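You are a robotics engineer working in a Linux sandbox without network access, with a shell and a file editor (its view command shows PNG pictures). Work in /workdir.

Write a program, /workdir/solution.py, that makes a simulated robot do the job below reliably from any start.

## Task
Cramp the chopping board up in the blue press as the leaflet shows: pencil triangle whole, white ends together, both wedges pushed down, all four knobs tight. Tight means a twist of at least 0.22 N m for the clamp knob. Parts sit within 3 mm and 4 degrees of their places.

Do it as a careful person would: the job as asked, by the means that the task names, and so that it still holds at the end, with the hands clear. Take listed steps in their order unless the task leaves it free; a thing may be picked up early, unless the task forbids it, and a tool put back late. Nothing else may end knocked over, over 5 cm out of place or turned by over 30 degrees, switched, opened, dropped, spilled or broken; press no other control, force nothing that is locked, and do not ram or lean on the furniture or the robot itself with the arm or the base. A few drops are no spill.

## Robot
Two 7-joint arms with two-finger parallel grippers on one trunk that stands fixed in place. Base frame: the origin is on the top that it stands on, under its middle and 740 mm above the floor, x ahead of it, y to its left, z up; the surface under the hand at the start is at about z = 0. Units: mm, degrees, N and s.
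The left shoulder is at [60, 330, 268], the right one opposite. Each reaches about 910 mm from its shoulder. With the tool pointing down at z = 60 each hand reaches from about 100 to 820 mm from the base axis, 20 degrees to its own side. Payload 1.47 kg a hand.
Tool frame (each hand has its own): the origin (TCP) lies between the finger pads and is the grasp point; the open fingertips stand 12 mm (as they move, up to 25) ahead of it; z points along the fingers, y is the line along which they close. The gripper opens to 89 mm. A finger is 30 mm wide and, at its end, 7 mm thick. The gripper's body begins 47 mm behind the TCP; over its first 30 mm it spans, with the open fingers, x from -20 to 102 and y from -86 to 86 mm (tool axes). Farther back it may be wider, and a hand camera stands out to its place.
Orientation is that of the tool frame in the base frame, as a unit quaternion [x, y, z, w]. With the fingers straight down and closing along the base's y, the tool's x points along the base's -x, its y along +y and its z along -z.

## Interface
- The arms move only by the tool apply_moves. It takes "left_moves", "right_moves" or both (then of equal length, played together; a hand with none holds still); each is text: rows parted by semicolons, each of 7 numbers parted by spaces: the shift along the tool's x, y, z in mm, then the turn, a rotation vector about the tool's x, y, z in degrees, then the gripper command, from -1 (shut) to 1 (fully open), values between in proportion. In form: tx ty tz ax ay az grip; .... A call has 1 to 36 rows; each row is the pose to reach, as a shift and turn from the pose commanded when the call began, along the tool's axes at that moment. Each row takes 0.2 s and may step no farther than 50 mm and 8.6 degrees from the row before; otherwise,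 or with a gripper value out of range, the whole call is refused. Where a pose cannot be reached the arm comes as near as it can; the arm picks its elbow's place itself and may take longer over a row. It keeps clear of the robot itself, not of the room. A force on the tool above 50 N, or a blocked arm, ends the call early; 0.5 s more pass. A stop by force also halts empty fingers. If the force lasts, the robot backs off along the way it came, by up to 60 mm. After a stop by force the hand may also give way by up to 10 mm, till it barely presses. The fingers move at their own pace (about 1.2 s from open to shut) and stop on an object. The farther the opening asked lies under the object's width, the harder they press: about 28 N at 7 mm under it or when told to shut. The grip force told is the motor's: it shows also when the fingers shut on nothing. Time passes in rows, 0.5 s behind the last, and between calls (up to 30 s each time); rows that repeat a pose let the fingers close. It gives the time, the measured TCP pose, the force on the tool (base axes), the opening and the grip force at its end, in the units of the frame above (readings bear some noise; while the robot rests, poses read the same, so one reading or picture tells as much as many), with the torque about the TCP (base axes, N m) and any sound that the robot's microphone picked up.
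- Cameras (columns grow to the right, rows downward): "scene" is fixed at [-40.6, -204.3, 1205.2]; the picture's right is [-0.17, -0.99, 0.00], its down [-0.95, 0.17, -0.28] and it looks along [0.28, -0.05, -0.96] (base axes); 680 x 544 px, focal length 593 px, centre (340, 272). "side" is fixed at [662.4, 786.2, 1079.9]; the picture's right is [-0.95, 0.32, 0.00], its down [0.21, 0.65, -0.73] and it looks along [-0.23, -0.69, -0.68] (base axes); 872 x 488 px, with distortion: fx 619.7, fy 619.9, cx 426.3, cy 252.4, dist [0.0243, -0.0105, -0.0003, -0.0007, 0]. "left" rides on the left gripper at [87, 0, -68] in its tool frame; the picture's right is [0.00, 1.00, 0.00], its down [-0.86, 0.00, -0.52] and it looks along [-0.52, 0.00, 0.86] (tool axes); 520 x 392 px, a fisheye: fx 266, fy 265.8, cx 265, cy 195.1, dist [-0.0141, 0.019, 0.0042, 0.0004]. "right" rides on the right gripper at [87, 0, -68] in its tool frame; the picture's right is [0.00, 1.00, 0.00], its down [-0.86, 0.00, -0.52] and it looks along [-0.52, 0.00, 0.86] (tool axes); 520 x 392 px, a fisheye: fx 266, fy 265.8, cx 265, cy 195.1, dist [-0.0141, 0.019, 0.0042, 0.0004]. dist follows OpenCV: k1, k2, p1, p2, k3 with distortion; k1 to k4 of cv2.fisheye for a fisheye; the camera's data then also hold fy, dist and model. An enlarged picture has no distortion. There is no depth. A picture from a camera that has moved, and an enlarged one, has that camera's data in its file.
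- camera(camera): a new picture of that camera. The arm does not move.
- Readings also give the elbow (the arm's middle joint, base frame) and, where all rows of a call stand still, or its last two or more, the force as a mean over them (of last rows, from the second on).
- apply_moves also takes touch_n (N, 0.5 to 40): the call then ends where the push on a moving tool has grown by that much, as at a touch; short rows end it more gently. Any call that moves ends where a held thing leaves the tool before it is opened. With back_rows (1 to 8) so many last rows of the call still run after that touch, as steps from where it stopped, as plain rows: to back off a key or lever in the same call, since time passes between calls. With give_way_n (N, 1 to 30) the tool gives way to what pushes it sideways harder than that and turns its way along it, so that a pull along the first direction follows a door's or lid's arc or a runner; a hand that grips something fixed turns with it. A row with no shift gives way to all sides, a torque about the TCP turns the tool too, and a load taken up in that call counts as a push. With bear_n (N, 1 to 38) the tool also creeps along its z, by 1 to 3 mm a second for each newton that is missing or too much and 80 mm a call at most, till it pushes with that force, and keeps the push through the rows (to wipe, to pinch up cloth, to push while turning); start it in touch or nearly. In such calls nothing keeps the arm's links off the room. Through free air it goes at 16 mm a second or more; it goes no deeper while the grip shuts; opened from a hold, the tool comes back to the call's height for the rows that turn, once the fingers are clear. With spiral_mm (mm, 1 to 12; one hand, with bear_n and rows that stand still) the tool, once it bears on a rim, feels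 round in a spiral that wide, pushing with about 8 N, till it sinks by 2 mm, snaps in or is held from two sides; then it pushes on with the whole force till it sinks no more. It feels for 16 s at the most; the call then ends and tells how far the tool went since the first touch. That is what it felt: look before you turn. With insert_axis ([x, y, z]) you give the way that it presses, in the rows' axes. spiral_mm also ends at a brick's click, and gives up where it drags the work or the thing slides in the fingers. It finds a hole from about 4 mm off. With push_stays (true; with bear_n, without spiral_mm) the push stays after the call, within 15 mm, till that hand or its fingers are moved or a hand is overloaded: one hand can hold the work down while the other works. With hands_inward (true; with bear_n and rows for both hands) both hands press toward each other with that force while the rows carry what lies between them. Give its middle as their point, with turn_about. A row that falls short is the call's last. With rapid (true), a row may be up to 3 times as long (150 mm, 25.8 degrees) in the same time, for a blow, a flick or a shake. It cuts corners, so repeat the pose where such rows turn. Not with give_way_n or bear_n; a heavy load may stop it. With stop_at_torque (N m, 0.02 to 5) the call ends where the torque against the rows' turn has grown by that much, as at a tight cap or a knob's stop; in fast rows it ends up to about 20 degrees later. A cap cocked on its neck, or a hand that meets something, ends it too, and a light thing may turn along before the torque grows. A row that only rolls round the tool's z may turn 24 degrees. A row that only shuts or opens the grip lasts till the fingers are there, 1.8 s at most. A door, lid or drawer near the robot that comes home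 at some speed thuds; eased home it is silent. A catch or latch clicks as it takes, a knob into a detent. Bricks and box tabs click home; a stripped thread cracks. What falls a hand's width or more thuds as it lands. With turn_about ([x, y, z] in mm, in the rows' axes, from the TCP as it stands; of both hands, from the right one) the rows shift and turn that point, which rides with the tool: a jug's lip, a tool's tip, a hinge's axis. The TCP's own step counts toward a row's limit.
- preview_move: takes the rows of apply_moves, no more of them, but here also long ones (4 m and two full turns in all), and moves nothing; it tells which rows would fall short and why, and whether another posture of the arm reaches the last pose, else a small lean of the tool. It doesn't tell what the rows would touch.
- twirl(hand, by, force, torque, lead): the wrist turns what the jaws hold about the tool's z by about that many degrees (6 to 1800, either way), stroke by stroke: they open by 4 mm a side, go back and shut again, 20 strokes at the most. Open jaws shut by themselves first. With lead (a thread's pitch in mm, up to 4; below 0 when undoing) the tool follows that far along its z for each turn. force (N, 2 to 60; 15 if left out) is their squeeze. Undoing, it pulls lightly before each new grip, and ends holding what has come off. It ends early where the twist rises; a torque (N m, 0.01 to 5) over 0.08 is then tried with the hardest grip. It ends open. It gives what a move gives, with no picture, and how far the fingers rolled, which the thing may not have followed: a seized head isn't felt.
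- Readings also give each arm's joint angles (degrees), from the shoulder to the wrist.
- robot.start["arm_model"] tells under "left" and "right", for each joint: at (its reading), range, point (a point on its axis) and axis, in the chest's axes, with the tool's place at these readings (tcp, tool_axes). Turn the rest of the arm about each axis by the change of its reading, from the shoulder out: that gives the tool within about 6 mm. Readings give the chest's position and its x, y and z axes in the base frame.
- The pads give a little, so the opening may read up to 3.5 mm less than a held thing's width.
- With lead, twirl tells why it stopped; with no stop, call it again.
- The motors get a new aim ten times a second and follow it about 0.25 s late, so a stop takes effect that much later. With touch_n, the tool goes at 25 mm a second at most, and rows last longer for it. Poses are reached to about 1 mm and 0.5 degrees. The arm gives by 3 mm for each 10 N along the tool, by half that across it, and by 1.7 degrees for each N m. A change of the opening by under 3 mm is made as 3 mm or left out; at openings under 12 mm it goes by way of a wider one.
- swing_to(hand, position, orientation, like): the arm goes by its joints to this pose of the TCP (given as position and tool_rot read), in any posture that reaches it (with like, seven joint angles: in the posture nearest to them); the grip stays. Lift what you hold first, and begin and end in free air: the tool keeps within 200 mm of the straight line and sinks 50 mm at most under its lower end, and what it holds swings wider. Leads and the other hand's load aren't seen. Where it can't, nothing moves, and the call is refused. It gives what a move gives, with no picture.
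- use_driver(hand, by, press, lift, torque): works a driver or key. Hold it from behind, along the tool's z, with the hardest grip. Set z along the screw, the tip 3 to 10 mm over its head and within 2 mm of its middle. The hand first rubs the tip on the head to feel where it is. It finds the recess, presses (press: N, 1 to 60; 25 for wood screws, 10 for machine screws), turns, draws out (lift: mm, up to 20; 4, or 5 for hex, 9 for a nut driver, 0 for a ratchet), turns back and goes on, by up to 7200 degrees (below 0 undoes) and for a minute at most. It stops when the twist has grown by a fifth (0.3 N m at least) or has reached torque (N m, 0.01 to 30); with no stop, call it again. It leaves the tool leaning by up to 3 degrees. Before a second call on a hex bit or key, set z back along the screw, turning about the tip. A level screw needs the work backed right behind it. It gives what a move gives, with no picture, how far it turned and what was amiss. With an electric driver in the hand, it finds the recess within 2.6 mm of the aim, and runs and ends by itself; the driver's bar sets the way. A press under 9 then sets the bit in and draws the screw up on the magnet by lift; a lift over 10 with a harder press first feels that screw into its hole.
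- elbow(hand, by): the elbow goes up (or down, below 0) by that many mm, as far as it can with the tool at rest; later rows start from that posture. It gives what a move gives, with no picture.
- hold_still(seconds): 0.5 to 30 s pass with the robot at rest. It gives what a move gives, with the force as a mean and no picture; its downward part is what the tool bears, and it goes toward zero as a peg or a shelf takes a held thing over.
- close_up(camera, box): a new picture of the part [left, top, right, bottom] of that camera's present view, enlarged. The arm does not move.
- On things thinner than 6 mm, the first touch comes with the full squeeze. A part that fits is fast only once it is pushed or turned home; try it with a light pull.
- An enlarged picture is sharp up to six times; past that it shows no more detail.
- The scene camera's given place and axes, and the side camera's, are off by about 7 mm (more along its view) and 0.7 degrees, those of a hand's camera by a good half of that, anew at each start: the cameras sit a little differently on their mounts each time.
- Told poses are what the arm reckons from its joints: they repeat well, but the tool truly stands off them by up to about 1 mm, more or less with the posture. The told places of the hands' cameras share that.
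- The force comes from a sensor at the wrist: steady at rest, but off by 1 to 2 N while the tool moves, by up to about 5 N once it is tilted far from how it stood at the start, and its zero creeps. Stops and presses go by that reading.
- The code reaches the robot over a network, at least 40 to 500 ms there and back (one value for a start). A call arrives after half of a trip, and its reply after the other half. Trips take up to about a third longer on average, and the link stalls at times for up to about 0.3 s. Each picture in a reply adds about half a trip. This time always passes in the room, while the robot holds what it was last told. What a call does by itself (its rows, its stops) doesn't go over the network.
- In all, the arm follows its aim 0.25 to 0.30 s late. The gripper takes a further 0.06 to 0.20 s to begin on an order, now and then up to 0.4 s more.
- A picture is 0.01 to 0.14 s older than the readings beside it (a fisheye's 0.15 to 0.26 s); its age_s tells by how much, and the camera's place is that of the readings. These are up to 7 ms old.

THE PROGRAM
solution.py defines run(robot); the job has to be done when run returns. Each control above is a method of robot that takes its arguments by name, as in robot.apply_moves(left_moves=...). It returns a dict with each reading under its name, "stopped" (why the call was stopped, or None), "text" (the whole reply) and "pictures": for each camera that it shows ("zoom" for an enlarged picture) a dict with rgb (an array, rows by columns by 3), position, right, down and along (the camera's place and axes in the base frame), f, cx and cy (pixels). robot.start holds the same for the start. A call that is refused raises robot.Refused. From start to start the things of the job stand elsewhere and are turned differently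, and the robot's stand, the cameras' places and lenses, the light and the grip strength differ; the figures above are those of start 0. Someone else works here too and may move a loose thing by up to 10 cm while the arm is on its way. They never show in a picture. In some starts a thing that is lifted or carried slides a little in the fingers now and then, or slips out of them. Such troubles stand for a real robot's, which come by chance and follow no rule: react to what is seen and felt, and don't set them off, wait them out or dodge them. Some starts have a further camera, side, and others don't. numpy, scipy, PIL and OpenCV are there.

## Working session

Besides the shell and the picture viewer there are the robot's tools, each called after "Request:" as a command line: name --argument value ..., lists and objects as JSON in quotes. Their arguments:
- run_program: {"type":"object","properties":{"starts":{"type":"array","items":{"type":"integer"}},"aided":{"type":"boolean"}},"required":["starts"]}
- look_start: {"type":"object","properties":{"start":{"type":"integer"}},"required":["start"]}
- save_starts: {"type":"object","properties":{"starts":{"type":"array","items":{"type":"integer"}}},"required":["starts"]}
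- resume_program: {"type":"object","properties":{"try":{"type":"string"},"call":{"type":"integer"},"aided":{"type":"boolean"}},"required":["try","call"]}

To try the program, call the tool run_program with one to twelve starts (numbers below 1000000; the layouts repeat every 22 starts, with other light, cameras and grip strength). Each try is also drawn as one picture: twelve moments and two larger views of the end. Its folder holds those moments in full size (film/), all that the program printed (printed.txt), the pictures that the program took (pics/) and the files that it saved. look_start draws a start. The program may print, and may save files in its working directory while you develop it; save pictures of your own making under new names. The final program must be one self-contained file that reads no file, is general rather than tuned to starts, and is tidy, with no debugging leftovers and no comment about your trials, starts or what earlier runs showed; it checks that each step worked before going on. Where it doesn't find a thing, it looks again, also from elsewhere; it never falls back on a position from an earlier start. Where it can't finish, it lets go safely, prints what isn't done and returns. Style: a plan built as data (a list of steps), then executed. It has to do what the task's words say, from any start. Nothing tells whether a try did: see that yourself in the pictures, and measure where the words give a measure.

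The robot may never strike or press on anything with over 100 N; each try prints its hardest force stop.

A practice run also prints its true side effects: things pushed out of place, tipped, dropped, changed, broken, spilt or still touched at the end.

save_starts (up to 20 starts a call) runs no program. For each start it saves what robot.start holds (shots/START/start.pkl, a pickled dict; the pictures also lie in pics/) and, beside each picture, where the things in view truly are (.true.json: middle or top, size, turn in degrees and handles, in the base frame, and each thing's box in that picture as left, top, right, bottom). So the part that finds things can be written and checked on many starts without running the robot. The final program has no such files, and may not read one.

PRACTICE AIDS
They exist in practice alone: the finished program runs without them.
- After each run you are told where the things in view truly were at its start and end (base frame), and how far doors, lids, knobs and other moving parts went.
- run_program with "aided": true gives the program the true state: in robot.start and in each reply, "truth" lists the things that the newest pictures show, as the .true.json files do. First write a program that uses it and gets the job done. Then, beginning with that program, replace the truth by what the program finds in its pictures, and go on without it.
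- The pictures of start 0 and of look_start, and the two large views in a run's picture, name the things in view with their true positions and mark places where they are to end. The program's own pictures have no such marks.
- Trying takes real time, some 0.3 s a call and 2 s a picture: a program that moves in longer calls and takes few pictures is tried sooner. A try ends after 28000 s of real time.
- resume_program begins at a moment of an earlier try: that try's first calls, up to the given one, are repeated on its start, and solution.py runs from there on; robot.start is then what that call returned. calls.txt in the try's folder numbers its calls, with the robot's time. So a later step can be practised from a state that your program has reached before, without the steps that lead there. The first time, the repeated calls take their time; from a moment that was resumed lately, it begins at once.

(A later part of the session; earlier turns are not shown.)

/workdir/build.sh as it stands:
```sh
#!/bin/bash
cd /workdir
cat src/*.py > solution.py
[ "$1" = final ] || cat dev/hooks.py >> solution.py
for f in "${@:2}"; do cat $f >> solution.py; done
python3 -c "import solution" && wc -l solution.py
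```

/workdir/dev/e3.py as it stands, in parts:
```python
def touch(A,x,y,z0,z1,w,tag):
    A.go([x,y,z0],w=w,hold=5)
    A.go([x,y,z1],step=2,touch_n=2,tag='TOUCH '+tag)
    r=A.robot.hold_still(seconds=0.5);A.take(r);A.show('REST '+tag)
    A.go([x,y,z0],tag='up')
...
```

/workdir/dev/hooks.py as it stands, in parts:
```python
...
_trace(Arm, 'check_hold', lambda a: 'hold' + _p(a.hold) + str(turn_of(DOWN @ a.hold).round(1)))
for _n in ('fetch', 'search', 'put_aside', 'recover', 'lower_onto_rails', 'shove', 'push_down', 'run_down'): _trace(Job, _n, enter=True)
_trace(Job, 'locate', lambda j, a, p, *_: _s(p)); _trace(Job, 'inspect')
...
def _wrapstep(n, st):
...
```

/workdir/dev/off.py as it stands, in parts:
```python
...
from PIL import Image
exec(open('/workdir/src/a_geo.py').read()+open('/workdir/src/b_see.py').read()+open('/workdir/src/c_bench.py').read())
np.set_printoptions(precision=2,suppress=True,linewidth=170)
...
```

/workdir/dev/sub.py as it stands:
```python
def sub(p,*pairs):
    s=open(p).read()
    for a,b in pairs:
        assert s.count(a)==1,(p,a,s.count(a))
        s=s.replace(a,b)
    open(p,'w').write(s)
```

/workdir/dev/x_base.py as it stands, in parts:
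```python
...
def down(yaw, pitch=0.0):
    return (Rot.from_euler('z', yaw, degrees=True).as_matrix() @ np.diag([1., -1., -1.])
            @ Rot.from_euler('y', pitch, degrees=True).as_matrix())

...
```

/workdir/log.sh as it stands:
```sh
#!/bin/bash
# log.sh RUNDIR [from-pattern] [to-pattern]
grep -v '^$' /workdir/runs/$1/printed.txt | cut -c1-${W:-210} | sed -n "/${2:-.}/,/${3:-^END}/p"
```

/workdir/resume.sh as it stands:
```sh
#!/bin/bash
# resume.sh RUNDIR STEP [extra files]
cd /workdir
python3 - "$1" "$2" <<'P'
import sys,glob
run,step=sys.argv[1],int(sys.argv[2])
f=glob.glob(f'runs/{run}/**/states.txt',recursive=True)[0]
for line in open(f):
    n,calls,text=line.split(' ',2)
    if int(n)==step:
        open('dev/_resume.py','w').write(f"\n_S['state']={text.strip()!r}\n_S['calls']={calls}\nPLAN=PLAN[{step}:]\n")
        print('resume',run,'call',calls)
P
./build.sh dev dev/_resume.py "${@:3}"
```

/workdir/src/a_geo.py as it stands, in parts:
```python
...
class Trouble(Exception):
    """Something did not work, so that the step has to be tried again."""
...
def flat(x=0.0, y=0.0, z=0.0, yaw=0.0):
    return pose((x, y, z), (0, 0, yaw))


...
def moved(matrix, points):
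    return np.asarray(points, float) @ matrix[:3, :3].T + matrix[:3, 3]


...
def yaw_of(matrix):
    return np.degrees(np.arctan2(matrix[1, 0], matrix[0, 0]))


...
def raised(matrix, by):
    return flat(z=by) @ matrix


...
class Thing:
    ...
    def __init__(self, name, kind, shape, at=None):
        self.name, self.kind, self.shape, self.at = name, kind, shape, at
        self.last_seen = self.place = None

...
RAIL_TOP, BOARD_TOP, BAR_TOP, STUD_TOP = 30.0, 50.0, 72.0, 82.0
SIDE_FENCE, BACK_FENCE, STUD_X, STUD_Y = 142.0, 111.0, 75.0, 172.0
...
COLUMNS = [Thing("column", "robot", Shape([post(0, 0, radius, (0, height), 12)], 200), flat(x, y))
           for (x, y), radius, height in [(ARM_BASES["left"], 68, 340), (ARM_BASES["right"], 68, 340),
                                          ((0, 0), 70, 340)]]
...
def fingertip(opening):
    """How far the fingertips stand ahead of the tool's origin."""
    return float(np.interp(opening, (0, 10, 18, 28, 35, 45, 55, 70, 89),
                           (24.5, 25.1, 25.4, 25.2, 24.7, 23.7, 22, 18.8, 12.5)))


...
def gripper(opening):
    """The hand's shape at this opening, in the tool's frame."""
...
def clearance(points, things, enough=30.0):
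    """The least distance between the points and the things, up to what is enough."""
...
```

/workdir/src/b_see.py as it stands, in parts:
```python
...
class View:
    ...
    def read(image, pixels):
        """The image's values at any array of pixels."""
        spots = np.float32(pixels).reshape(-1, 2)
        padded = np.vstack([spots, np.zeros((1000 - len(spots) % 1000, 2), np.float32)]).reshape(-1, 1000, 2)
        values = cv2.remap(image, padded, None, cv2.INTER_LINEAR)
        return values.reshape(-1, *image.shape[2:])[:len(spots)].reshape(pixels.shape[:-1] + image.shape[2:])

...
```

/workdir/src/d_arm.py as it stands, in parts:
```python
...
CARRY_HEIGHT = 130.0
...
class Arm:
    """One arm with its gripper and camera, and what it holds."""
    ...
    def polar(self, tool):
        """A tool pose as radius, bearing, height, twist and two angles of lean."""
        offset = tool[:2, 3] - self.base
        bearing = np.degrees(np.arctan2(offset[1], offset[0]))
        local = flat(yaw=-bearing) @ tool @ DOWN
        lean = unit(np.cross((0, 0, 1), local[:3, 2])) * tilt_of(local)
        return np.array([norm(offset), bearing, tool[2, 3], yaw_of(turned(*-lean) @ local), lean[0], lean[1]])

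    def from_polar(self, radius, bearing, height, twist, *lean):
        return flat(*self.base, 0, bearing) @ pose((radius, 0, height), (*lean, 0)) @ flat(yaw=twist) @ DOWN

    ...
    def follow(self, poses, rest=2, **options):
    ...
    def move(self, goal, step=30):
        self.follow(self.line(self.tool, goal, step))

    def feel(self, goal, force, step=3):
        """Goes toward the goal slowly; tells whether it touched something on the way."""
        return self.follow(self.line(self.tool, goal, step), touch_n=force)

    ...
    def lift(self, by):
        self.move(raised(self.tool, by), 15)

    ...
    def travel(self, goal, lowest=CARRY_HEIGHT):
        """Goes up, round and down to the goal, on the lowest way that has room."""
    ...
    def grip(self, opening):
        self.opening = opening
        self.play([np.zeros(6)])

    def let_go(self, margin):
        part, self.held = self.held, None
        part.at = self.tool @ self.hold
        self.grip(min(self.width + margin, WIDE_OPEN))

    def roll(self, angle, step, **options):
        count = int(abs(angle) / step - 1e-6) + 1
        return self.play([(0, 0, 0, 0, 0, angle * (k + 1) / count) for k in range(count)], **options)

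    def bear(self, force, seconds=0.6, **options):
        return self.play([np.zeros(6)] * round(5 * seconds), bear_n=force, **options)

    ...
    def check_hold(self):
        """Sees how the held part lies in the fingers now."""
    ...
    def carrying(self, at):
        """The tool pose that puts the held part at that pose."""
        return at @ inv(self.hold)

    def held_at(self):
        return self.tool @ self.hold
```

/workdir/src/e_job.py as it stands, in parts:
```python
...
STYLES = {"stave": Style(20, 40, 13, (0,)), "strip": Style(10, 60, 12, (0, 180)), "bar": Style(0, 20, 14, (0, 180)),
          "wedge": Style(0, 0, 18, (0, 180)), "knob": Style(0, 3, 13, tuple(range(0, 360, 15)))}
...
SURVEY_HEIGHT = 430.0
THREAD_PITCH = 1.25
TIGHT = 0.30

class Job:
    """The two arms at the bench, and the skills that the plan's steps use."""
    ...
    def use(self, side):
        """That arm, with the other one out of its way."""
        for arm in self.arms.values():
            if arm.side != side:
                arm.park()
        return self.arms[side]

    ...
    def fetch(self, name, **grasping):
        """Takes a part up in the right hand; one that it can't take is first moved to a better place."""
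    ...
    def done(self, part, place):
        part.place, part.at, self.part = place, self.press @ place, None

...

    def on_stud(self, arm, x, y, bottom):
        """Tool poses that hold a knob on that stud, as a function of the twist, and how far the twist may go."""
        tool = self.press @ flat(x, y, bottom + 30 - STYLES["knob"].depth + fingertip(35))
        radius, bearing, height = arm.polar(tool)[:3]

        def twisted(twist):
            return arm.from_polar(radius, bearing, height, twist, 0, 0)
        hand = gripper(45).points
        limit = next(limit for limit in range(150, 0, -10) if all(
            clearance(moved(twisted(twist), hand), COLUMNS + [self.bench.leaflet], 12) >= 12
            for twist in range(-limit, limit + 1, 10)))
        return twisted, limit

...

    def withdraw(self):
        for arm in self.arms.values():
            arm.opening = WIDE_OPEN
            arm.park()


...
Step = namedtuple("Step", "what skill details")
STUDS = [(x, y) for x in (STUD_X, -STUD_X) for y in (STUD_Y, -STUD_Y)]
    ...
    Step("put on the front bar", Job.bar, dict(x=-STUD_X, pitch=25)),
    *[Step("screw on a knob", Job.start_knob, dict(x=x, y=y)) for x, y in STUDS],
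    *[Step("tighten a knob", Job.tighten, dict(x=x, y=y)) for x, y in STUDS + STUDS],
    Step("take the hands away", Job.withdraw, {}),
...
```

```bash
cd /workdir; grep -ci 'crack' runs/019_start7/calls.txt runs/019_start7/printed.txt; sed -n '600,603p' runs/019_start7/calls.txt | cut -c1-600
python3 - <<'E'
import sys; sys.path.insert(0,'dev')
from sub import sub
s=open('src/e_job.py').read()
a=s.index('    def on_stud(');b=s.index('    def withdraw(')
new='''    def on_stud(self, x, y, bottom):
        """Tool poses that hold a knob on that stud, as a function of the twist, and how far the twist may go."""
        tool = self.press @ flat(x, y, bottom + 30 - STYLES["knob"].depth + fingertip(35))
        radius, bearing, height = self.arm.polar(tool)[:3]

        def twisted(twist):
            return self.arm.from_polar(radius, bearing, height, twist, 0, 0)
        hand = gripper(45).points
        limit = next(limit for limit in range(150, 0, -10) if all(
            clearance(moved(twisted(twist), hand), COLUMNS + [self.bench.leaflet], 12) >= 12
            for twist in range(-limit, limit + 1, 10)))
        return twisted, limit

    def start_knob(self, x, y):
        arm, part = self.arm, self.fetch("knob")
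        twisted, limit = self.on_stud(x, y, STUD_TOP)

        def over(height, twist, shift=(0, 0)):
            knob = self.press @ flat(x + shift[0], y + shift[1], STUD_TOP + 15 + height)
            return arm.carrying(flat(*knob[:3, 3], yaw_of(twisted(twist))))
        arm.travel(over(25, limit))
        arm.check_hold()
        for shift in ((0, 0), (1.5, 0), (-1.5, 0), (0, 1.5), (0, -1.5)):
            arm.travel(over(8, limit, shift))
            if not arm.feel(over(-9, limit, shift), 3, 1.5):
                raise Trouble("the knob does not meet the stud")
            arm.bear(4)
            height = arm.held_at()[2, 3] - STUD_TOP - 15
            arm.follow([over(height, twist, shift) for twist in np.linspace(limit, -limit, 40)[1:]], 0, bear_n=4)
            if arm.feel(raised(arm.tool, 6), 7, 1):
                break
        else:
            raise Trouble("the knob does not take to the thread")
        arm.let_go(10)
        self.done(part, flat(x, y, BAR_TOP + 15))
        part.height = THREAD_TOP - THREAD_PITCH * limit / 180

    def knob_on(self, x, y):
        return next(part for part in self.bench.parts
                    if part.kind == "knob" and part.place is not None and np.allclose(part.place[:2, 3], (x, y)))

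    def take_knob(self, knob, twist):
        """Grips a knob on its stud, with the hand twisted so."""
        arm, (twisted, _) = self.arm, self.on_stud(*knob.place[:2, 3], knob.height)
        if norm(arm.tool[:2, 3] - twisted(0)[:2, 3]) > 6:
            arm.opening = 45
            arm.travel(raised(twisted(twist), 25))
            arm.grip(45)
        else:
            arm.grip(45)
            arm.roll(arm.polar(arm.tool)[3] - twist, 24)
            arm.move(raised(twisted(twist), 3))
        if arm.feel(twisted(twist), 5) and arm.tool[2, 3] > twisted(0)[2, 3] + 3:
            raise Trouble("a finger met the knob's top")
        arm.grip(0)
        if abs(arm.width - 34.5) > 2.5:
            raise Trouble("the knob is not felt on its stud")

    def wind(self, knob, depth, step):
        """Turns a knob in strokes by that depth, down or up; tells whether it met something on the way down."""
        arm, goal = self.arm, knob.height - depth
        limit = self.on_stud(*knob.place[:2, 3], knob.height)[1]
        while abs(knob.height - goal) > 0.03:
            stroke = np.clip(360 * (knob.height - goal) / THREAD_PITCH, -2 * limit, 2 * limit)
            self.take_knob(knob, stroke / 2)
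            met = arm.roll(stroke, step, **({"stop_at_torque": SEATING} if depth > 0 else {}))
            knob.height -= THREAD_PITCH * (stroke / 2 - arm.polar(arm.tool)[3] if met else stroke) / 360
            if met:
                return True
        return False

    def leave_knob(self):
        self.arm.grip(45)
        self.arm.lift(40)

    def run_down(self, x, y):
        knob = self.knob_on(x, y)
        self.wind(knob, knob.height - BAR_TOP - 0.8, 24)
        self.leave_knob()

    def even_up(self, x):
        """Seats both knobs of a bar so that it lies flat: the first to meet it tips it, and is eased off again."""
        first, second = self.knob_on(x, -STUD_Y), self.knob_on(x, STUD_Y)
        for knob in (first, second):
            height = knob.height
            if not self.wind(knob, 5, 8):
                raise Trouble("a knob does not meet its bar")
            if knob is first:
                self.wind(knob, (knob.height - height) / 6 - 0.08, 8)
            self.leave_knob()

    def tighten(self, x, y):
        arm, knob = self.arm, self.knob_on(x, y)
        for _ in range(4):
            self.take_knob(knob, 60)
            unloaded, twists = arm.moment[2], [0, 0]
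            arm.roll(110, 2.5, stop_at_torque=0.6 * TIGHT)
            while arm.polar(arm.tool)[3] > -60:
                arm.roll(3, 1.5)
                twists.append(arm.moment[2])
                if np.median(twists[-3:]) > TIGHT:
                    return self.leave_knob()
        raise Trouble("a knob does not get tight")

'''
open('src/e_job.py','w').write(s[:a]+new+s[b:])
sub('src/e_job.py',
('THREAD_PITCH = 1.25\nTIGHT = 0.30','THREAD_TOP, THREAD_PITCH = 79.5, 1.25\nSEATING, TIGHT = 0.09, 0.32'),
('''    *[Step("screw on a knob", Job.start_knob, dict(x=x, y=y)) for x, y in STUDS],
''','''    *[Step(what, skill, dict(x=x, y=y)) for x, y in STUDS
      for what, skill in (("start a knob on its stud", Job.start_knob), ("run the knob down", Job.run_down))],
    *[Step("seat a bar's knobs evenly", Job.even_up, dict(x=x)) for x in (STUD_X, -STUD_X)],
'''),
('for x, y in STUDS + STUDS]','for x, y in 2 * STUDS[::-1]]'),
('unloaded, twists = arm.moment[2], [0, 0]','twists = [0, 0]'))
sub('src/a_geo.py',('self.last_seen = self.place = None','self.last_seen = self.place = self.height = None'))
sub('dev/hooks.py',("'push_down', 'run_down')","'push_down', 'wind')"))
E
cat > dev/_x.py <<'E'

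def _exp(self):
    arm = self.arm
    for y in (-STUD_Y, STUD_Y):
        knob = self.knob_on(STUD_X, y)
        self.take_knob(knob, 100)
        for k in range(14):
            arm.roll(3 if k < 6 else 6, 1.5)
            r = arm.robot.hold_still(seconds=1)
            print('     still', r['right_moment'], r['right_force'], r['text'][-700:].replace('\n', ' | ') if k == 2 or 'crack' in r['text'] else '')
        self.leave_knob()
_ord = Arm.order
def _order(a, control, **d):
    def c(**k):
        r = control(**k)
        if 'sound' in r['text'].lower() or 'crack' in r['text'].lower(): print('   SOUND', [l for l in r['text'].split('\n') if 'sound' in l.lower() or 'crack' in l.lower()])
        return r
    _ord(a, c, **d)
Arm.order = _order
PLAN = PLAN[:4] + [PLAN[8], PLAN[12], PLAN[13], PLAN[16], PLAN[17]] + [_wrapstep(99, Step('x', _exp, {}))]
E
./resume.sh 016_start7 14 dev/_x.py
```

```text
runs/019_start7/calls.txt:0
runs/019_start7/printed.txt:0
600 1305.6 s apply_moves
601 1306.7 s apply_moves
602 1307.8 s apply_moves
603 1308.9 s apply_moves
resume 016_start7 call 391
1589 solution.py
```

Request:
resume_program --try "016_start7" --call 391

```text
start 7: the program ran to its end; ended at 1091 s after 135 calls; force stops 1, the hardest at 50 N; side effects: none; picture: runs/020_start7/film.png
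truly, at the start (base frame, mm): marked stave middle [291.0, -579.0, 10.0], turned 85.0 degrees; marked stave middle [221.0, -34.0, 10.0], turned 84.0 degrees; marked stave middle [317.0, -494.0, 10.0], turned -90.0 degrees; marked stave middle [434.0, 140.0, 10.0], turned -76.0 degrees; marked stave middle [293.0, -661.0, 10.0], turned 81.0 degrees; marked stave middle [304.0, 51.0, 10.0], turned -88.0 degrees; green packing strip middle [471.0, -148.0, 9.0], turned 1.0 degrees; clamping bar middle [456.0, 274.0, 11.0], turned -17.0 degrees; red wedge middle [524.0, -240.0, 30.0], turned 137.0 degrees; green packing strip middle [496.0, -426.0, 9.0], turned -15.0 degrees; clamping bar middle [564.0, -812.0, 11.0], turned 154.0 degrees; red wedge middle [527.0, -77.0, 30.0], turned -68.0 degrees; clamp knob middle [453.0, -566.0, 15.0], turned -140.0 degrees; clamp knob middle [609.0, -646.0, 15.0], turned 131.0 degrees; clamp knob middle [538.0, -633.0, 15.0], turned 77.0 degrees; clamp knob middle [518.0, -166.0, 15.0], turned 104.0 degrees
truly, at the end (base frame, mm): marked stave middle [316.0, -161.0, 40.0], turned -90.0 degrees; marked stave middle [316.0, -200.0, 40.0], turned -90.0 degrees; marked stave middle [315.0, -241.0, 40.0], turned -90.0 degrees; marked stave middle [315.0, -283.0, 40.0], turned -90.0 degrees; marked stave middle [316.0, -324.0, 40.0], turned -90.0 degrees; marked stave middle [315.0, -363.0, 40.0], turned -90.0 degrees; green packing strip middle [316.0, -391.0, 39.0], turned -90.0 degrees; clamping bar middle [241.0, -270.0, 61.0], turned -90.0 degrees; red wedge middle [351.0, -406.0, 49.0], turned 90.0 degrees; green packing strip middle [315.0, -136.0, 39.0], turned -90.0 degrees; clamping bar middle [391.0, -270.0, 61.0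], turned 90.0 degrees; red wedge middle [282.0, -406.0, 50.0], turned 90.0 degrees; clamp knob middle [390.0, -98.0, 88.0], turned -48.0 degrees; clamp knob middle [609.0, -646.0, 15.0], turned 131.0 degrees; clamp knob middle [538.0, -633.0, 15.0], turned 77.0 degrees; clamp knob middle [390.0, -442.0, 88.0], turned 97.0 degrees
```

```bash
cd /workdir; W=170 ./log.sh 020_start7 "===== 22" | grep -v 'travel\|grip(right 45)\|feel(' | sed 's/-> [A-Za-z]* |//' | cut -c1-900 | head -120; grep -m1 'still.*|' runs/020_start7/printed.txt
```

```text
#503 t1058 ===== 22 seat a bar's knobs evenly {'x': 75.0} real293
#503 t1058 >> wind(knob(390.6,-441.0,87.0 y-0.0 t0.0) 5 8)
#505   roll(right -214.71 24)  (390.3,-441.3,154.9 y131.6 t0.3) f[-0.4  0.  -0.2] m[ 1 -7  0] w44.7
#508   grip(right 0)  (390.2,-442.3,114.9 y131.3 t0.2) f[-1.1 -1.1  0.2] m[-2  3 -2] w34.8
!!TROUBLE the right arm refused a move: the rows must be a list of 1 to 36 entries
#509 t1065 >> recover()
!!TROUBLE the right arm was stopped: stopped in row 4 (right hand): the force on the tool passed its limit at 50 N (the readings are from after the stop); the commanded p
#510 t1067 ===== 22 seat a bar's knobs evenly {'x': 75.0} real303
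#510 t1067 >> wind(knob(390.6,-441.0,87.0 y-0.0 t0.0) 5 8)
#512   roll(right -0.15 24)  (388.4,-440.0,120.8 y131.3 t0.5) f[-0.2  0.4 -0.1] m[-5 -5  0] w45.2
#515   grip(right 0)  (389.8,-441.5,115.3 y131.8 t0.5) f[-2.1 -1.8  0.4] m[-2 -1 -1] w34.3
!!TROUBLE the right arm refused a move: the rows must be a list of 1 to 36 entries
#516 t1073 >> recover()
!!TROUBLE the right arm was stopped: stopped in row 4 (right hand): the held thing left the tool; the commanded pose is now the measured one
#517 t1075 ===== 22 seat a bar's knobs evenly {'x': 75.0} real310
#517 t1075 >> wind(knob(390.6,-441.0,87.0 y-0.0 t0.0) 5 8)
#519   roll(right 0.44 24)  (390.1,-441.1,160.2 y131.3 t0.4) f[-0.2  0.1 -0.5] m[-2 -4  0] w45.2
#522   grip(right 0)  (390.0,-441.4,115.0 y131.3 t0.5) f[-2.1 -1.4  0.8] m[-7  0 -2] w34.3
!!TROUBLE the right arm refused a move: the rows must be a list of 1 to 36 entries
#523 t1081 >> recover()
!!TROUBLE the right arm was stopped: stopped in row 5 (right hand): the held thing left the tool; the commanded pose is now the measured one
Not done: seat a bar's knobs evenly; tighten a knob; tighten a knob; tighten a knob; tighten a knob; x
END calls 526 pics 4 t1090.6 real325
```

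```bash
cd /workdir; python3 - <<'E'
import sys; sys.path.insert(0,'dev')
from sub import sub
sub('src/e_job.py',('self.wind(knob, 5, 8)','self.wind(knob, 5, 9)'),('/ 6 - 0.08, 8)','/ 6 - 0.08, 9)'),('arm.roll(110, 2.5,','arm.roll(90, 2.5,'),
('''        for arm in self.arms.values():
            if arm.tool[2, 3] < CARRY_HEIGHT + 25:''','''        for arm in self.arms.values():
            if not arm.held and arm.width > arm.opening + 5:
                arm.grip(arm.width + 10)
            if arm.tool[2, 3] < CARRY_HEIGHT + 25:'''))
E
sed -i 's/^PLAN = PLAN.*/PLAN = [PLAN[0], PLAN[4], PLAN[5], PLAN[8], PLAN[9]] + [_wrapstep(99, Step("x", _exp, {}))]/' dev/_x.py; ./resume.sh 020_start7 22 dev/_x.py
```

```text
resume 020_start7 call 503
1591 solution.py
```

Request:
resume_program --try "020_start7" --call 503

```text
start 7: the program ran to its end; ended at 1317 s after 144 calls; force stops 0; side effects: none; picture: runs/021_start7/film.png
truly, at the start (base frame, mm): marked stave middle [291.0, -579.0, 10.0], turned 85.0 degrees; marked stave middle [221.0, -34.0, 10.0], turned 84.0 degrees; marked stave middle [317.0, -494.0, 10.0], turned -90.0 degrees; marked stave middle [434.0, 140.0, 10.0], turned -76.0 degrees; marked stave middle [293.0, -661.0, 10.0], turned 81.0 degrees; marked stave middle [304.0, 51.0, 10.0], turned -88.0 degrees; green packing strip middle [471.0, -148.0, 9.0], turned 1.0 degrees; clamping bar middle [456.0, 274.0, 11.0], turned -17.0 degrees; red wedge middle [524.0, -240.0, 30.0], turned 137.0 degrees; green packing strip middle [496.0, -426.0, 9.0], turned -15.0 degrees; clamping bar middle [564.0, -812.0, 11.0], turned 154.0 degrees; red wedge middle [527.0, -77.0, 30.0], turned -68.0 degrees; clamp knob middle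 [453.0, -566.0, 15.0], turned -140.0 degrees; clamp knob middle [609.0, -646.0, 15.0], turned 131.0 degrees; clamp knob middle [538.0, -633.0, 15.0], turned 77.0 degrees; clamp knob middle [518.0, -166.0, 15.0], turned 104.0 degrees
truly, at the end (base frame, mm): marked stave middle [316.0, -161.0, 40.0], turned -90.0 degrees; marked stave middle [316.0, -200.0, 40.0], turned -90.0 degrees; marked stave middle [315.0, -241.0, 40.0], turned -90.0 degrees; marked stave middle [315.0, -283.0, 40.0], turned -90.0 degrees; marked stave middle [316.0, -324.0, 40.0], turned -90.0 degrees; marked stave middle [315.0, -363.0, 40.0], turned -90.0 degrees; green packing strip middle [316.0, -391.0, 39.0], turned -90.0 degrees; clamping bar middle [241.0, -270.0, 61.0], turned -90.0 degrees; red wedge middle [351.0, -406.0, 49.0], turned 90.0 degrees; green packing strip middle [315.0, -136.0, 39.0], turned -90.0 degrees; clamping bar middle [391.0, -270.0, 61.0], turned 90.0 degrees; red wedge middle [282.0, -406.0, 50.0], turned 90.0 degrees; clamp knob middle [390.0, -98.0, 87.0], turned 70.0 degrees; clamp knob middle [609.0, -646.0, 15.0], turned 131.0 degrees; clamp knob middle [538.0, -633.0, 15.0], turned 77.0 degrees; clamp knob middle [390.0, -442.0, 87.0], turned 127.0 degrees
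```

```bash
cd /workdir; W=150 ./log.sh 021_start7 | grep -v 'travel\|grip(right 45)\|feel(' | sed 's/-> [A-Za-z]* |//; s/(3[0-9.,-]* \(y[-0-9.]*\) t[0-9.]*)/\1/' | head -140; grep -m1 'still.*|' runs/021_start7/printed.txt
```

```text
#503 t0 ===== 22 seat a bar's knobs evenly {'x': 75.0} real0
#503 t0 >> wind(knoby-0.0 5 9)
#505   roll(right -214.75 24)  y131.5 f[-0.3 -0.1 -0.3] m[ 2 -5  0] w44.5
#508   grip(right 0)  y131.2 f[-2.2 -1.6  0.7] m[-3 -3 -2] w34.8
#509   roll(right 300.00 9 stop_at_torque=0.09)  y-121.7 f[-0.6 -0.2 -0.2] m[ 1 -5 -6] w34.8 STOP:stopped in row 30
#509   wind(knoby-0.0 5 9) -> True 
#509 t1075 >> wind(knoby-0.0 -0.23 9)
#511   roll(right -69.74 24)  y-51.4 f[-0.1  0.2 -0.1] m[-2 -2  0] w44.5
#514   grip(right 0)  y-51.3 f[-1.8 -1.6  0.9] m[-2  6 -1] w34.8
#515   roll(right -65.20 9)  y13.8 f[-2.5 -2.1  2.4] m[-1  2 -3] w34.8
#515   wind(knoby-0.0 -0.23 9) -> False 
#517 t1088 >> wind(knoby-0.0 5 9)
#522   grip(right 0)  y-175.0 f[-0.4 -2.2  0.4] m[-11  -8   0] w34.3
#523   roll(right 300.00 9 stop_at_torque=0.09)  y-52.0 f[-1.5 -1.3  1.4] m[-13   5  -6] w34.3 STOP:stopped in row 2
#523   wind(knoby-0.0 5 9) -> True 
#525 t1113 ===== 26 tighten a knob {'x': 75.0, 'y': -172.0} real98
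#529   grip(right 0)  y41.2 f[-0.1  0.1 -0.2] m[-9 -1  0] w34.8
#530   roll(right 90 2.50 stop_at_torque=0.19)  y-14.9 f[ 0.3 -1.2  0.5] m[ 32 -14 -10] w34.8 STOP:stopped in row 2
#531   roll(right 3 1.50)  y-17.5 f[-0.4  0.3 -0.1] m[-39   0   3] w34.8
#532   roll(right 3 1.50)  y-20.4 f[-0.2 -1.2 -0.1] m[17 -9 -6] w34.8
#533   roll(right 3 1.50)  y-23.7 f[-0.9 -1.  -0.2] m[ 23 -20   6] w34.8
#534   roll(right 3 1.50)  y-26.2 f[-0.5 -0.2 -0.4] m[ 27 -20  18] w34.8
#535   roll(right 3 1.50)  y-29.5 f[-0.4  0.1 -0.2] m[-39  10  -2] w34.8
#536   roll(right 3 1.50)  y-32.3 f[-1.  -0.9 -0.1] m[ 20 -22   8] w34.8
#537   roll(right 3 1.50)  y-35.4 f[-0.4  0.6  0.3] m[-12   5  19] w34.8
#538   roll(right 3 1.50)  y-38.3 f[-1.6 -3.  -0.3] m[ 21 -25  26] w34.8
#539   roll(right 3 1.50)  y-41.3 f[-1.8 -3.  -0.3] m[ 17 -25  23] w34.8
#540   roll(right 3 1.50)  y-44.5 f[-2.2 -3.5  0.6] m[-28   3   4] w34.8
#541   roll(right 3 1.50)  y-47.3 f[-1.5 -3.7 -0.3] m[ 0 -7 27] w34.8
#542   roll(right 3 1.50)  y-50.4 f[-0.3 -3.7 -0.2] m[  3 -20  27] w34.8
#543   roll(right 3 1.50)  y-53.2 f[-0.4 -3.3 -0.3] m[  8 -22  32] w34.8
#544   roll(right 3 1.50)  y-56.3 f[ 0.5 -3.3 -0.1] m[ -4 -12  34] w34.8
#545   roll(right 3 1.50)  y-59.3 f[ 0.1 -3.9 -0.1] m[  5 -28  29] w34.8
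#546   roll(right 3 1.50)  y-62.1 f[-0.3 -3.7 -0.3] m[-9  0 36] w34.8
#548 t1152 ===== 27 tighten a knob {'x': 75.0, 'y': 172.0} real228
#553   grip(right 0)  y95.4 f[-3.   0.5  0.5] m[ -7 -12 -11] w34.8
#554   roll(right 90 2.50 stop_at_torque=0.19)  y94.3 f[-1.5  0.1 -0.4] m[ -2  -3 -43] w34.8 STOP:stopped in row 2 (
#555   roll(right 3 1.50)  y92.8 f[-0.4  0.   0.1] m[-3 -8 27] w34.8
#556   roll(right 3 1.50)  y90.0 f[0.  0.5 0.4] m[-3 -6 31] w34.3
#557   roll(right 3 1.50)  y87.2 f[0.  0.4 0.4] m[-1 -4 44] w34.3
#558   roll(right 3 1.50)  y84.3 f[1.1 2.4 0.1] m[ -1 -11  49] w34.3
#560 t1173 ===== 30 tighten a knob {'x': 75.0, 'y': -172.0} real265
#564   grip(right 0)  y41.2 f[ 1.1 -1.4  0.1] m[-10   9 -11] w34.3
#565   roll(right 90 2.50 stop_at_torque=0.19)  y40.5 f[-0.9  0.7  1.9] m[ 24   4 -16] w34.3 STOP:stopped in row 2 
#566   roll(right 3 1.50)  y38.5 f[ 0.  -1.  -0.1] m[-11 -10  24] w34.3
#567   roll(right 3 1.50)  y35.6 f[-0.1 -0.1 -0.1] m[-14 -14  37] w34.3
#568   roll(right 3 1.50)  y32.6 f[-0.2 -0.2  0.2] m[ 5 -9 35] w34.3
#570 t1189 ===== 31 tighten a knob {'x': 75.0, 'y': 172.0} real296
#574   grip(right 0)  y95.1 f[-2.9 -0.2  1.2] m[-6  0  4] w34.8
#575   roll(right 90 2.50 stop_at_torque=0.19)  y94.1 f[-1.4  0.6  0.1] m[ -2  -3 -40] w34.8 STOP:stopped in row 2 (
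#576   roll(right 3 1.50)  y92.9 f[-0.3  0.3  0.1] m[  3 -14  37] w34.8
#577   roll(right 3 1.50)  y89.6 f[-0.5  0.1  0.3] m[  1 -10  33] w34.3
#579 t1204 ===== 99 x {} real324
#583   grip(right 0)  y81.4 f[-0.5 -0.2  0.1] m[-2 15  1] w34.8
#584   roll(right 3 1.50)  y79.1 f[-3.   0.   1.1] m[-1 12 30] w34.3
     still [0.12, 0.13, 0.05] [-2.8, 0.0, 2.5] 
#586   roll(right 3 1.50)  y76.4 f[-3.   0.7  1. ] m[-9 -3 30] w34.3
     still [0.02, 0.19, 0.04] [-3.7, 1.1, 1.7] 
#588   roll(right 3 1.50)  y73.4 f[-0.7  0.   0.1] m[ -3 -10  39] w34.3
     still [-0.14, -0.33, 0.17] [1.1, 0.1, 0.2] .4, -0.2, 0.4] | left_mean force: [-0.33, -0.24, 0.55] | left_moment: [0.02, -0.05, -0.01] | left_grip
#590   roll(right 3 1.50)  y70.5 f[-0.4  0.1  0.5] m[-7 -4 43] w34.3
     still [-0.12, -0.34, 0.27] [-0.7, 1.1, 0.3] 
#592   roll(right 3 1.50)  y67.3 f[-0.3 -0.4  0.4] m[ 4 -9 44] w34.3
     still [-0.02, -0.3, 0.26] [-1.9, 0.8, 1.5] 
#594   roll(right 3 1.50)  y64.7 f[ 0.2 -0.7  0. ] m[ -4 -15  48] w34.3
     still [0.14, 0.23, 0.07] [0.8, -1.1, 0.2] 
#596   roll(right 6 1.50)  y58.5 f[ 0.2 -0.8  0.1] m[ 3 -4 47] w34.3
     still [0.25, 0.19, 0.15] [0.2, -0.3, 1.2] 
#598   roll(right 6 1.50)  y52.6 f[-0.2 -0.2  0.3] m[ 11 -10  44] w34.3
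     still [-0.01, -0.08, 0.19] [-0.2, 0.2, 0.4] 
#600   roll(right 6 1.50)  y46.2 f[ 0.6 -0.4  0. ] m[13 -4 32] w34.8
     still [0.07, -0.12, 0.36] [0.0, 0.0, 0.1] 
#602   roll(right 6 1.50)  y40.2 f[ 0.5 -0.3  0.1] m[ 4 -8 45] w34.8
     still [-0.03, -0.07, 0.14] [0.5, -0.3, 0.0] 
#604   roll(right 6 1.50)  y34.4 f[ 0.1  0.3 -0.1] m[ 2 -8 37] w34.8
     still [-0.08, -0.03, 0.1] [0.1, 0.1, 0.2] 
#606   roll(right 6 1.50)  y28.2 f[1.  0.  0.1] m[-17 -20  34] w34.3
     still [-0.11, -0.06, 0.1] [3.0, -0.7, 0.1] 
#608   roll(right 6 1.50)  y22.4 f[ 2.1 -1.9 -0.1] m[ 14 -17  48] w34.8
     still [-0.31, -0.25, 0.11] [2.2, -1.4, -0.1] 
#610   roll(right 6 1.50)  y16.3 f[ 0.3 -0.8 -0.1] m[ -8 -17  48] w34.8
     still [0.13, -0.03, 0.03] [-0.1, -1.3, 0.0] 
#617   grip(right 0)  y135.2 f[-1.7 -2.5  0.1] m[ 24 -36   3] w34.3
#618   roll(right 3 1.50)  y133.0 f[-2.4 -3.9  2. ] m[ 2 -7 33] w34.3
     still [-0.28, 0.2, 0.14] [-1.5, -3.5, 1.9] 
#620   roll(right 3 1.50)  y129.9 f[-2.3 -3.7  0.9] m[ -1 -24  43] w34.3
     still [-0.07, -0.26, 0.27] [-0.3, -2.1, 0.3] 
#622   roll(right 3 1.50)  y127.1 f[-1.6 -4.5  1.8] m[-20  12  49] w34.8
     still [0.06, -0.25, 0.33] [-3.5, -4.9, 2.3] : [-0.1, -0.3, 0.6] | left_mean force: [-0.08, -0.32, 0.61] | left_moment: [0.05, -0.01, -0.01] | lef
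#624   roll(right 3 1.50)  y124.2 f[-3.9 -3.9  1.6] m[ -2 -13  45] w34.8
     still [0.1, -0.26, 0.34] [-4.3, -3.5, 1.1] 
#626   roll(right 3 1.50)  y121.1 f[-1.5 -4.1  0.9] m[-15   1  44] w34.8
     still [-0.29, 0.26, 0.17] [-1.0, -3.7, 1.2] 
#628   roll(right 3 1.50)  y118.0 f[-2.3 -1.9  0.9] m[-9  6 40] w34.8
     still [0.17, -0.26, 0.18] [-3.9, 0.4, 0.0] 
#630   roll(right 6 1.50)  y111.8 f[-2.2 -1.1  0.2] m[ -1 -19  25] w34.8
     still [0.05, -0.24, 0.15] [-4.0, -3.7, 0.2] 
#632   roll(right 6 1.50)  y106.1 f[-3.7 -2.2  0.5] m[-9  3 45] w34.3
     still [-0.09, -0.02, 0.31] [-4.0, -1.9, 0.5] 
#634   roll(right 6 1.50)  y100.0 f[-3.  -2.5  0.6] m[-3 -2 44] w34.8
     still [-0.07, -0.07, 0.21] [-2.8, -2.4, 0.5] 
#636   roll(right 6 1.50)  y93.8 f[-2.9  0.6  0.1] m[ 1 -7 41] w34.8
     still [-0.04, -0.09, 0.19] [-2.7, 0.9, 0.1] 
#638   roll(right 6 1.50)  y87.7 f[-1.3  0.   0.2] m[ -1 -11  28] w34.8
     still [0.03, -0.07, 0.2] [-1.0, 0.0, 0.6] 
#640   roll(right 6 1.50)  y81.9 f[0.3 0.3 0.3] m[ 9  0 40] w34.3
     still [-0.06, -0.01, 0.13] [0.7, 0.7, 0.2] 
#642   roll(right 6 1.50)  y75.8 f[1.  1.8 0.4] m[  2 -19  47] w34.8
     still [0.18, 0.01, 0.27] [0.9, 1.9, 0.4] 
#644   roll(right 6 1.50)  y69.6 f[0.3 0.6 0.3] m[-14 -29  27] w34.8
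     still [0.03, 0.0, 0.19] [-0.4, 0.0, 0.3] 
The board is cramped up.
END calls 647 pics 0 t1317.3 real721
     still [-0.14, -0.33, 0.17] [1.1, 0.1, 0.2] .4, -0.2, 0.4] | left_mean force: [-0.33, -0.24, 0.55] | left_moment: [0.02, -0.05, -0.01] | left_gripper_width: 88.9 | left_grasp_force: 0.2 | left_joint angles: [-102.1, -11.2, -2.4, 107.2, -0.7, 83.9, 0.7] | left_elbow: [58.9, 324.0, 566.1] | right_position: [390.5, -441.1, 113.1] | right_tool_rot: [0.804, 0.595, -0.003, -0.002] | right_force: [1.1, 0.1, 0.2] | right_mean force: [-0.42, 0.01, 0.59] | right_moment: [-0.14, -0.33, 0.17] | right_gripper_width: 34.3 | right_grasp_force: 22.6 | right_joint angles: [1.2, -13.0, -20.1, 150.6, -6.8, 42.1, -86.3] | right_elbow: [43.0, -347.9, 564.9] | chest position: [-0.2, -0.1, 268.0] | chest axes: [[1.0, 0.0, 0.0], [0.0, 1.0, 0.0], [0.0, 0.0, 1.0]] | head pan, tilt: [-19.4, 61.5]
```

```bash
cd /workdir
for r in 015_start4 016_start4 016_start0 014_start0 015_start0; do echo == $r; ls runs/$r | tr '\n' ' '; grep -n 'TROUBLE' runs/$r/printed.txt | cut -c1-150 | head -5; grep -A12 -m1 'slipped' runs/$r/printed.txt | cut -c1-140; cut -d' ' -f1,2 runs/$r/states.txt | tr '\n' ';'; done; ls runs/016_start4/pics | tail -40 | grep png | tr '\n' ' '
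```

```text
== 015_start4
calls.txt film film.png pics printed.txt solution.py 121:!!TROUBLE the stave 2 slipped out of the fingers
152:!!TROUBLE the stave 2 is not to be found
182:!!TROUBLE the stave 2 is not to be found
!!TROUBLE the stave 2 slipped out of the fingers
#97 t227 >> recover()
#98 t229 ===== lay stave 2 {'name': 'stave 2', 'y': np.float64(70.0), 'depth': 13, 'gap': 16.5} real245
#98 t229 >> fetch(stave 2 depth=13)
#98 t229 >> search(stave 2None)
#99   travel(right (254.7,-97.5,236.3 y0.0 t20.0)) -> None err[-0.3  0.5 -0.4] q[ 63. -43.  -1. 156. -21.  60.  72.]
#100   look(right) ->  pic23
#101   travel(right (313.1,-156.0,236.3 y90.0 t20.0)) -> None err[ 0.7 -0.   0.1] q[ 81. -63. -48. 153. -31.  66. -32.]
#102   look(right) ->  pic24
#104   travel(right (300.9,-674.0,360.0 y-55.0 t0.0)) -> None err[-0.6  0.   0.2] q[ 31. -36. -61. 105. -32.  94.  28.]
    swing_to {'hand': 'right', 'position': [300.90210326743943, -674.0438586013765, 360.0], 'orientation': [0.8870108331782217, -0.461748613
#107   travel(left (472.9,-47.1,331.6 y20.0 t25.0)) -> None err[-2.9  0.1 -2.6] q[ -5.  16.  66.  94. -41.  77.  88.]
#108   look(left) ->  pic25
== 016_start4
calls.txt film film.png pics printed.txt solution.py states.txt 228:!!TROUBLE the stave 5 slipped out of the fingers
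259:!!TROUBLE the stave 5 is not to be found
289:!!TROUBLE the stave 5 is not to be found
!!TROUBLE the stave 5 slipped out of the fingers
#179 t396 >> recover()
#180 t398 ===== 6 lay stave 5 {'name': 'stave 5', 'y': np.float64(-54.0), 'depth': 13, 'gap': 16.5} real414
#180 t398 >> fetch(stave 5 depth=13)
#180 t398 >> search(stave 5None)
#181   travel(right (252.0,-339.7,236.3 y0.0 t20.0)) -> None err[ 0.1 -0.3 -0. ] q[  3. -90.  -5. 172.  -5.  78.   2.]
#182   look(right) ->  pic33
#183   travel(right (310.5,-398.2,236.3 y90.0 t20.0)) -> None err[0.1 0.6 0.3] q[ 37. -63. -51. 146. -24.  83. -80.]
#184   look(right) ->  pic34
#186   travel(right (300.9,-674.0,360.0 y-55.0 t0.0)) -> None err[ 0.6 -0.6  0.1] q[  4. -18. -49. 106. -13.  86.  12.]
    swing_to {'hand': 'right', 'position': [300.90210326743943, -674.0438586013765, 360.0], 'orientation': [0.8870108331782217, -0.461748613
#189   travel(left (472.9,-47.1,331.6 y20.0 t25.0)) -> None err[-1.1  0.6 -1. ] q[ -5.  17.  66.  94. -41.  78.  88.]
#190   look(left) ->  pic35
1 44;2 67;3 90;4 115;5 143;6 166;== 016_start0
calls.txt film film.png pics printed.txt solution.py states.txt 354:!!TROUBLE the wedge slipped out of the fingers
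392:!!TROUBLE the wedge is not to be found
422:!!TROUBLE the wedge is not to be found
!!TROUBLE the wedge slipped out of the fingers
#281 t604 >> recover()
#281 t604 ===== 10 drive the front wedge {'x': -34} real628
#281 t604 >> fetch(wedge)
#281 t604 >> search(wedgeNone)
#282   travel(right (313.5,-338.6,236.3 y0.0 t20.0)) -> None err[-0.5  0.1 -0.4] q[ 35. -77. -28. 166. -38.  72.  30.]
#283   look(right) ->  pic43
#284   travel(right (422.0,-269.6,136.3 y34.4 t20.0)) -> None err[0.1 0.2 0.2] q[ 66. -45. -67. 158. -54.  37.   8.]
#285   look(right) ->  pic44
#285   lose(wedge(470.2,-236.6,30.0 y-145.6 t0.0)) -> None 
#285   locate(right wedge(470.2,-236.6,30.0 y-145.6 t0.0) 34.43) -> False wedgeNone
#285 t610 >> search(wedgeNone)
#286   travel(right (411.7,-236.6,236.3 y0.0 t20.0)) -> None err[-1.2  0.9  0.1] q[ 58. -44. -35. 151. -41.  54.  48.]
1 44;2 67;3 92;4 116;5 143;6 166;7 191;8 219;9 248;10 271;== 014_start0
calls.txt film film.png pics printed.txt solution.py == 015_start0
calls.txt film film.png pics printed.txt solution.py 341:!!TROUBLE the right arm fell short of its aim
354:!!TROUBLE the wedge slipped out of the fingers
385:!!TROUBLE the wedge is not to be found
!!TROUBLE the wedge slipped out of the fingers
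#278 t596 >> recover()
#279 t598 ===== drive the back wedge {'x': 34} real607
#279 t598 >> fetch(wedge)
#279 t598 >> search(wedgeNone)
#280   travel(right (240.1,-408.1,236.3 y0.0 t20.0)) -> None err[ 0.  -0.4  0.1] q[  6. -95. -26. 170. -27.  84.   1.]
#281   look(right) ->  pic43
#282   travel(right (298.6,-466.6,236.3 y90.0 t20.0)) -> None err[ 0.  -0.1 -0.5] q[ 47. -82. -58. 138. -40. 100. -74.]
#283   look(right) ->  pic44
#285   travel(right (300.9,-674.0,360.0 y-55.0 t0.0)) -> None err[-0.5 -0.2  0.1] q[ 27. -32. -60. 106. -28.  92.  24.]
    swing_to {'hand': 'right', 'position': [300.90210326743943, -674.0438586013765, 360.0], 'orientation': [0.8870108331782217, -0.461748613
#288   travel(left (472.9,-47.1,331.6 y20.0 t25.0)) -> None err[-1.3  0.   0.1] q[ -4.  16.  65.  94. -41.  78.  88.]
#289   look(left) ->  pic45
224_left.png 226_left.png 228_left.png 230_left.png 236_right.png 238_right.png 240_right.png 242_right.png 244_right.png 246_right.png 249_right.png 254_left.png 256_left.png 258_left.png 260_left.png 266_right.png 268_right.png 270_right.png 272_right.png 274_right.png cut: runs/015_start4/states.txt: No such file or directory
cut: runs/014_start0/states.txt: No such file or directory
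cut: runs/015_start0/states.txt: No such file or directory
```

```bash
cd /workdir; for r in 013_start4 015_start0 015_start4 016_start0 016_start4 016_start7; do grep -A6 '>> pick_up' runs/$r/printed.txt | grep -o 'pick_up(right [a-z]* *[0-9]*\|grip(right 0).* w[0-9.]*' | sed 's/grip.* w/w/; s/pick_up(right //' | tr '\n' ' '; echo; done; grep -o '"[a-z_]*"' shots/0/pics/*right*.true.json | sort | uniq -c | sort -rn | head -20
```

```text
strip w16.0 stave 1 w34.1 stave 2 w43.9 stave 3 w38.0 stave 4 w46.0 stave 5 w36.0 stave 5 w36.0 stave 6 w42.0 strip w16.0 
strip w16.0 stave 1 w33.9 stave 2 w44.2 stave 3 w38.1 stave 4 w46.1 stave 5 w35.8 stave 6 w41.9 strip w16.0 wedge w30.1 wedge w29.4 
strip w16.0 stave 1 w34.1 stave 2 w43.9 
strip w16.0 stave 1 w33.9 stave 2 w44.2 stave 3 w38.1 stave 4 w46.1 stave 5 w35.8 stave 6 w41.9 strip w16.0 wedge w30.1 wedge w30.1 
strip w16.0 stave 1 w34.1 stave 2 w43.9 stave 3 w38.0 stave 4 w46.0 stave 5 w36.0 
strip w16.1 stave 1 w34.1 stave 2 w43.9 stave 3 w38.0 stave 4 w46.0 stave 5 w35.9 stave 6 w42.1 strip w16.1 wedge w29.9 wedge w29.9 bar w28.1 bar w28.1 knob w34.3 knob w34.8 knob w34.8 
     16 "yaw"
     16 "tilt"
     16 "size"
     16 "name"
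     16 "foot_top_z"
     16 "centre"
     15 "box"
      1 "time_s"
      1 "things"
```

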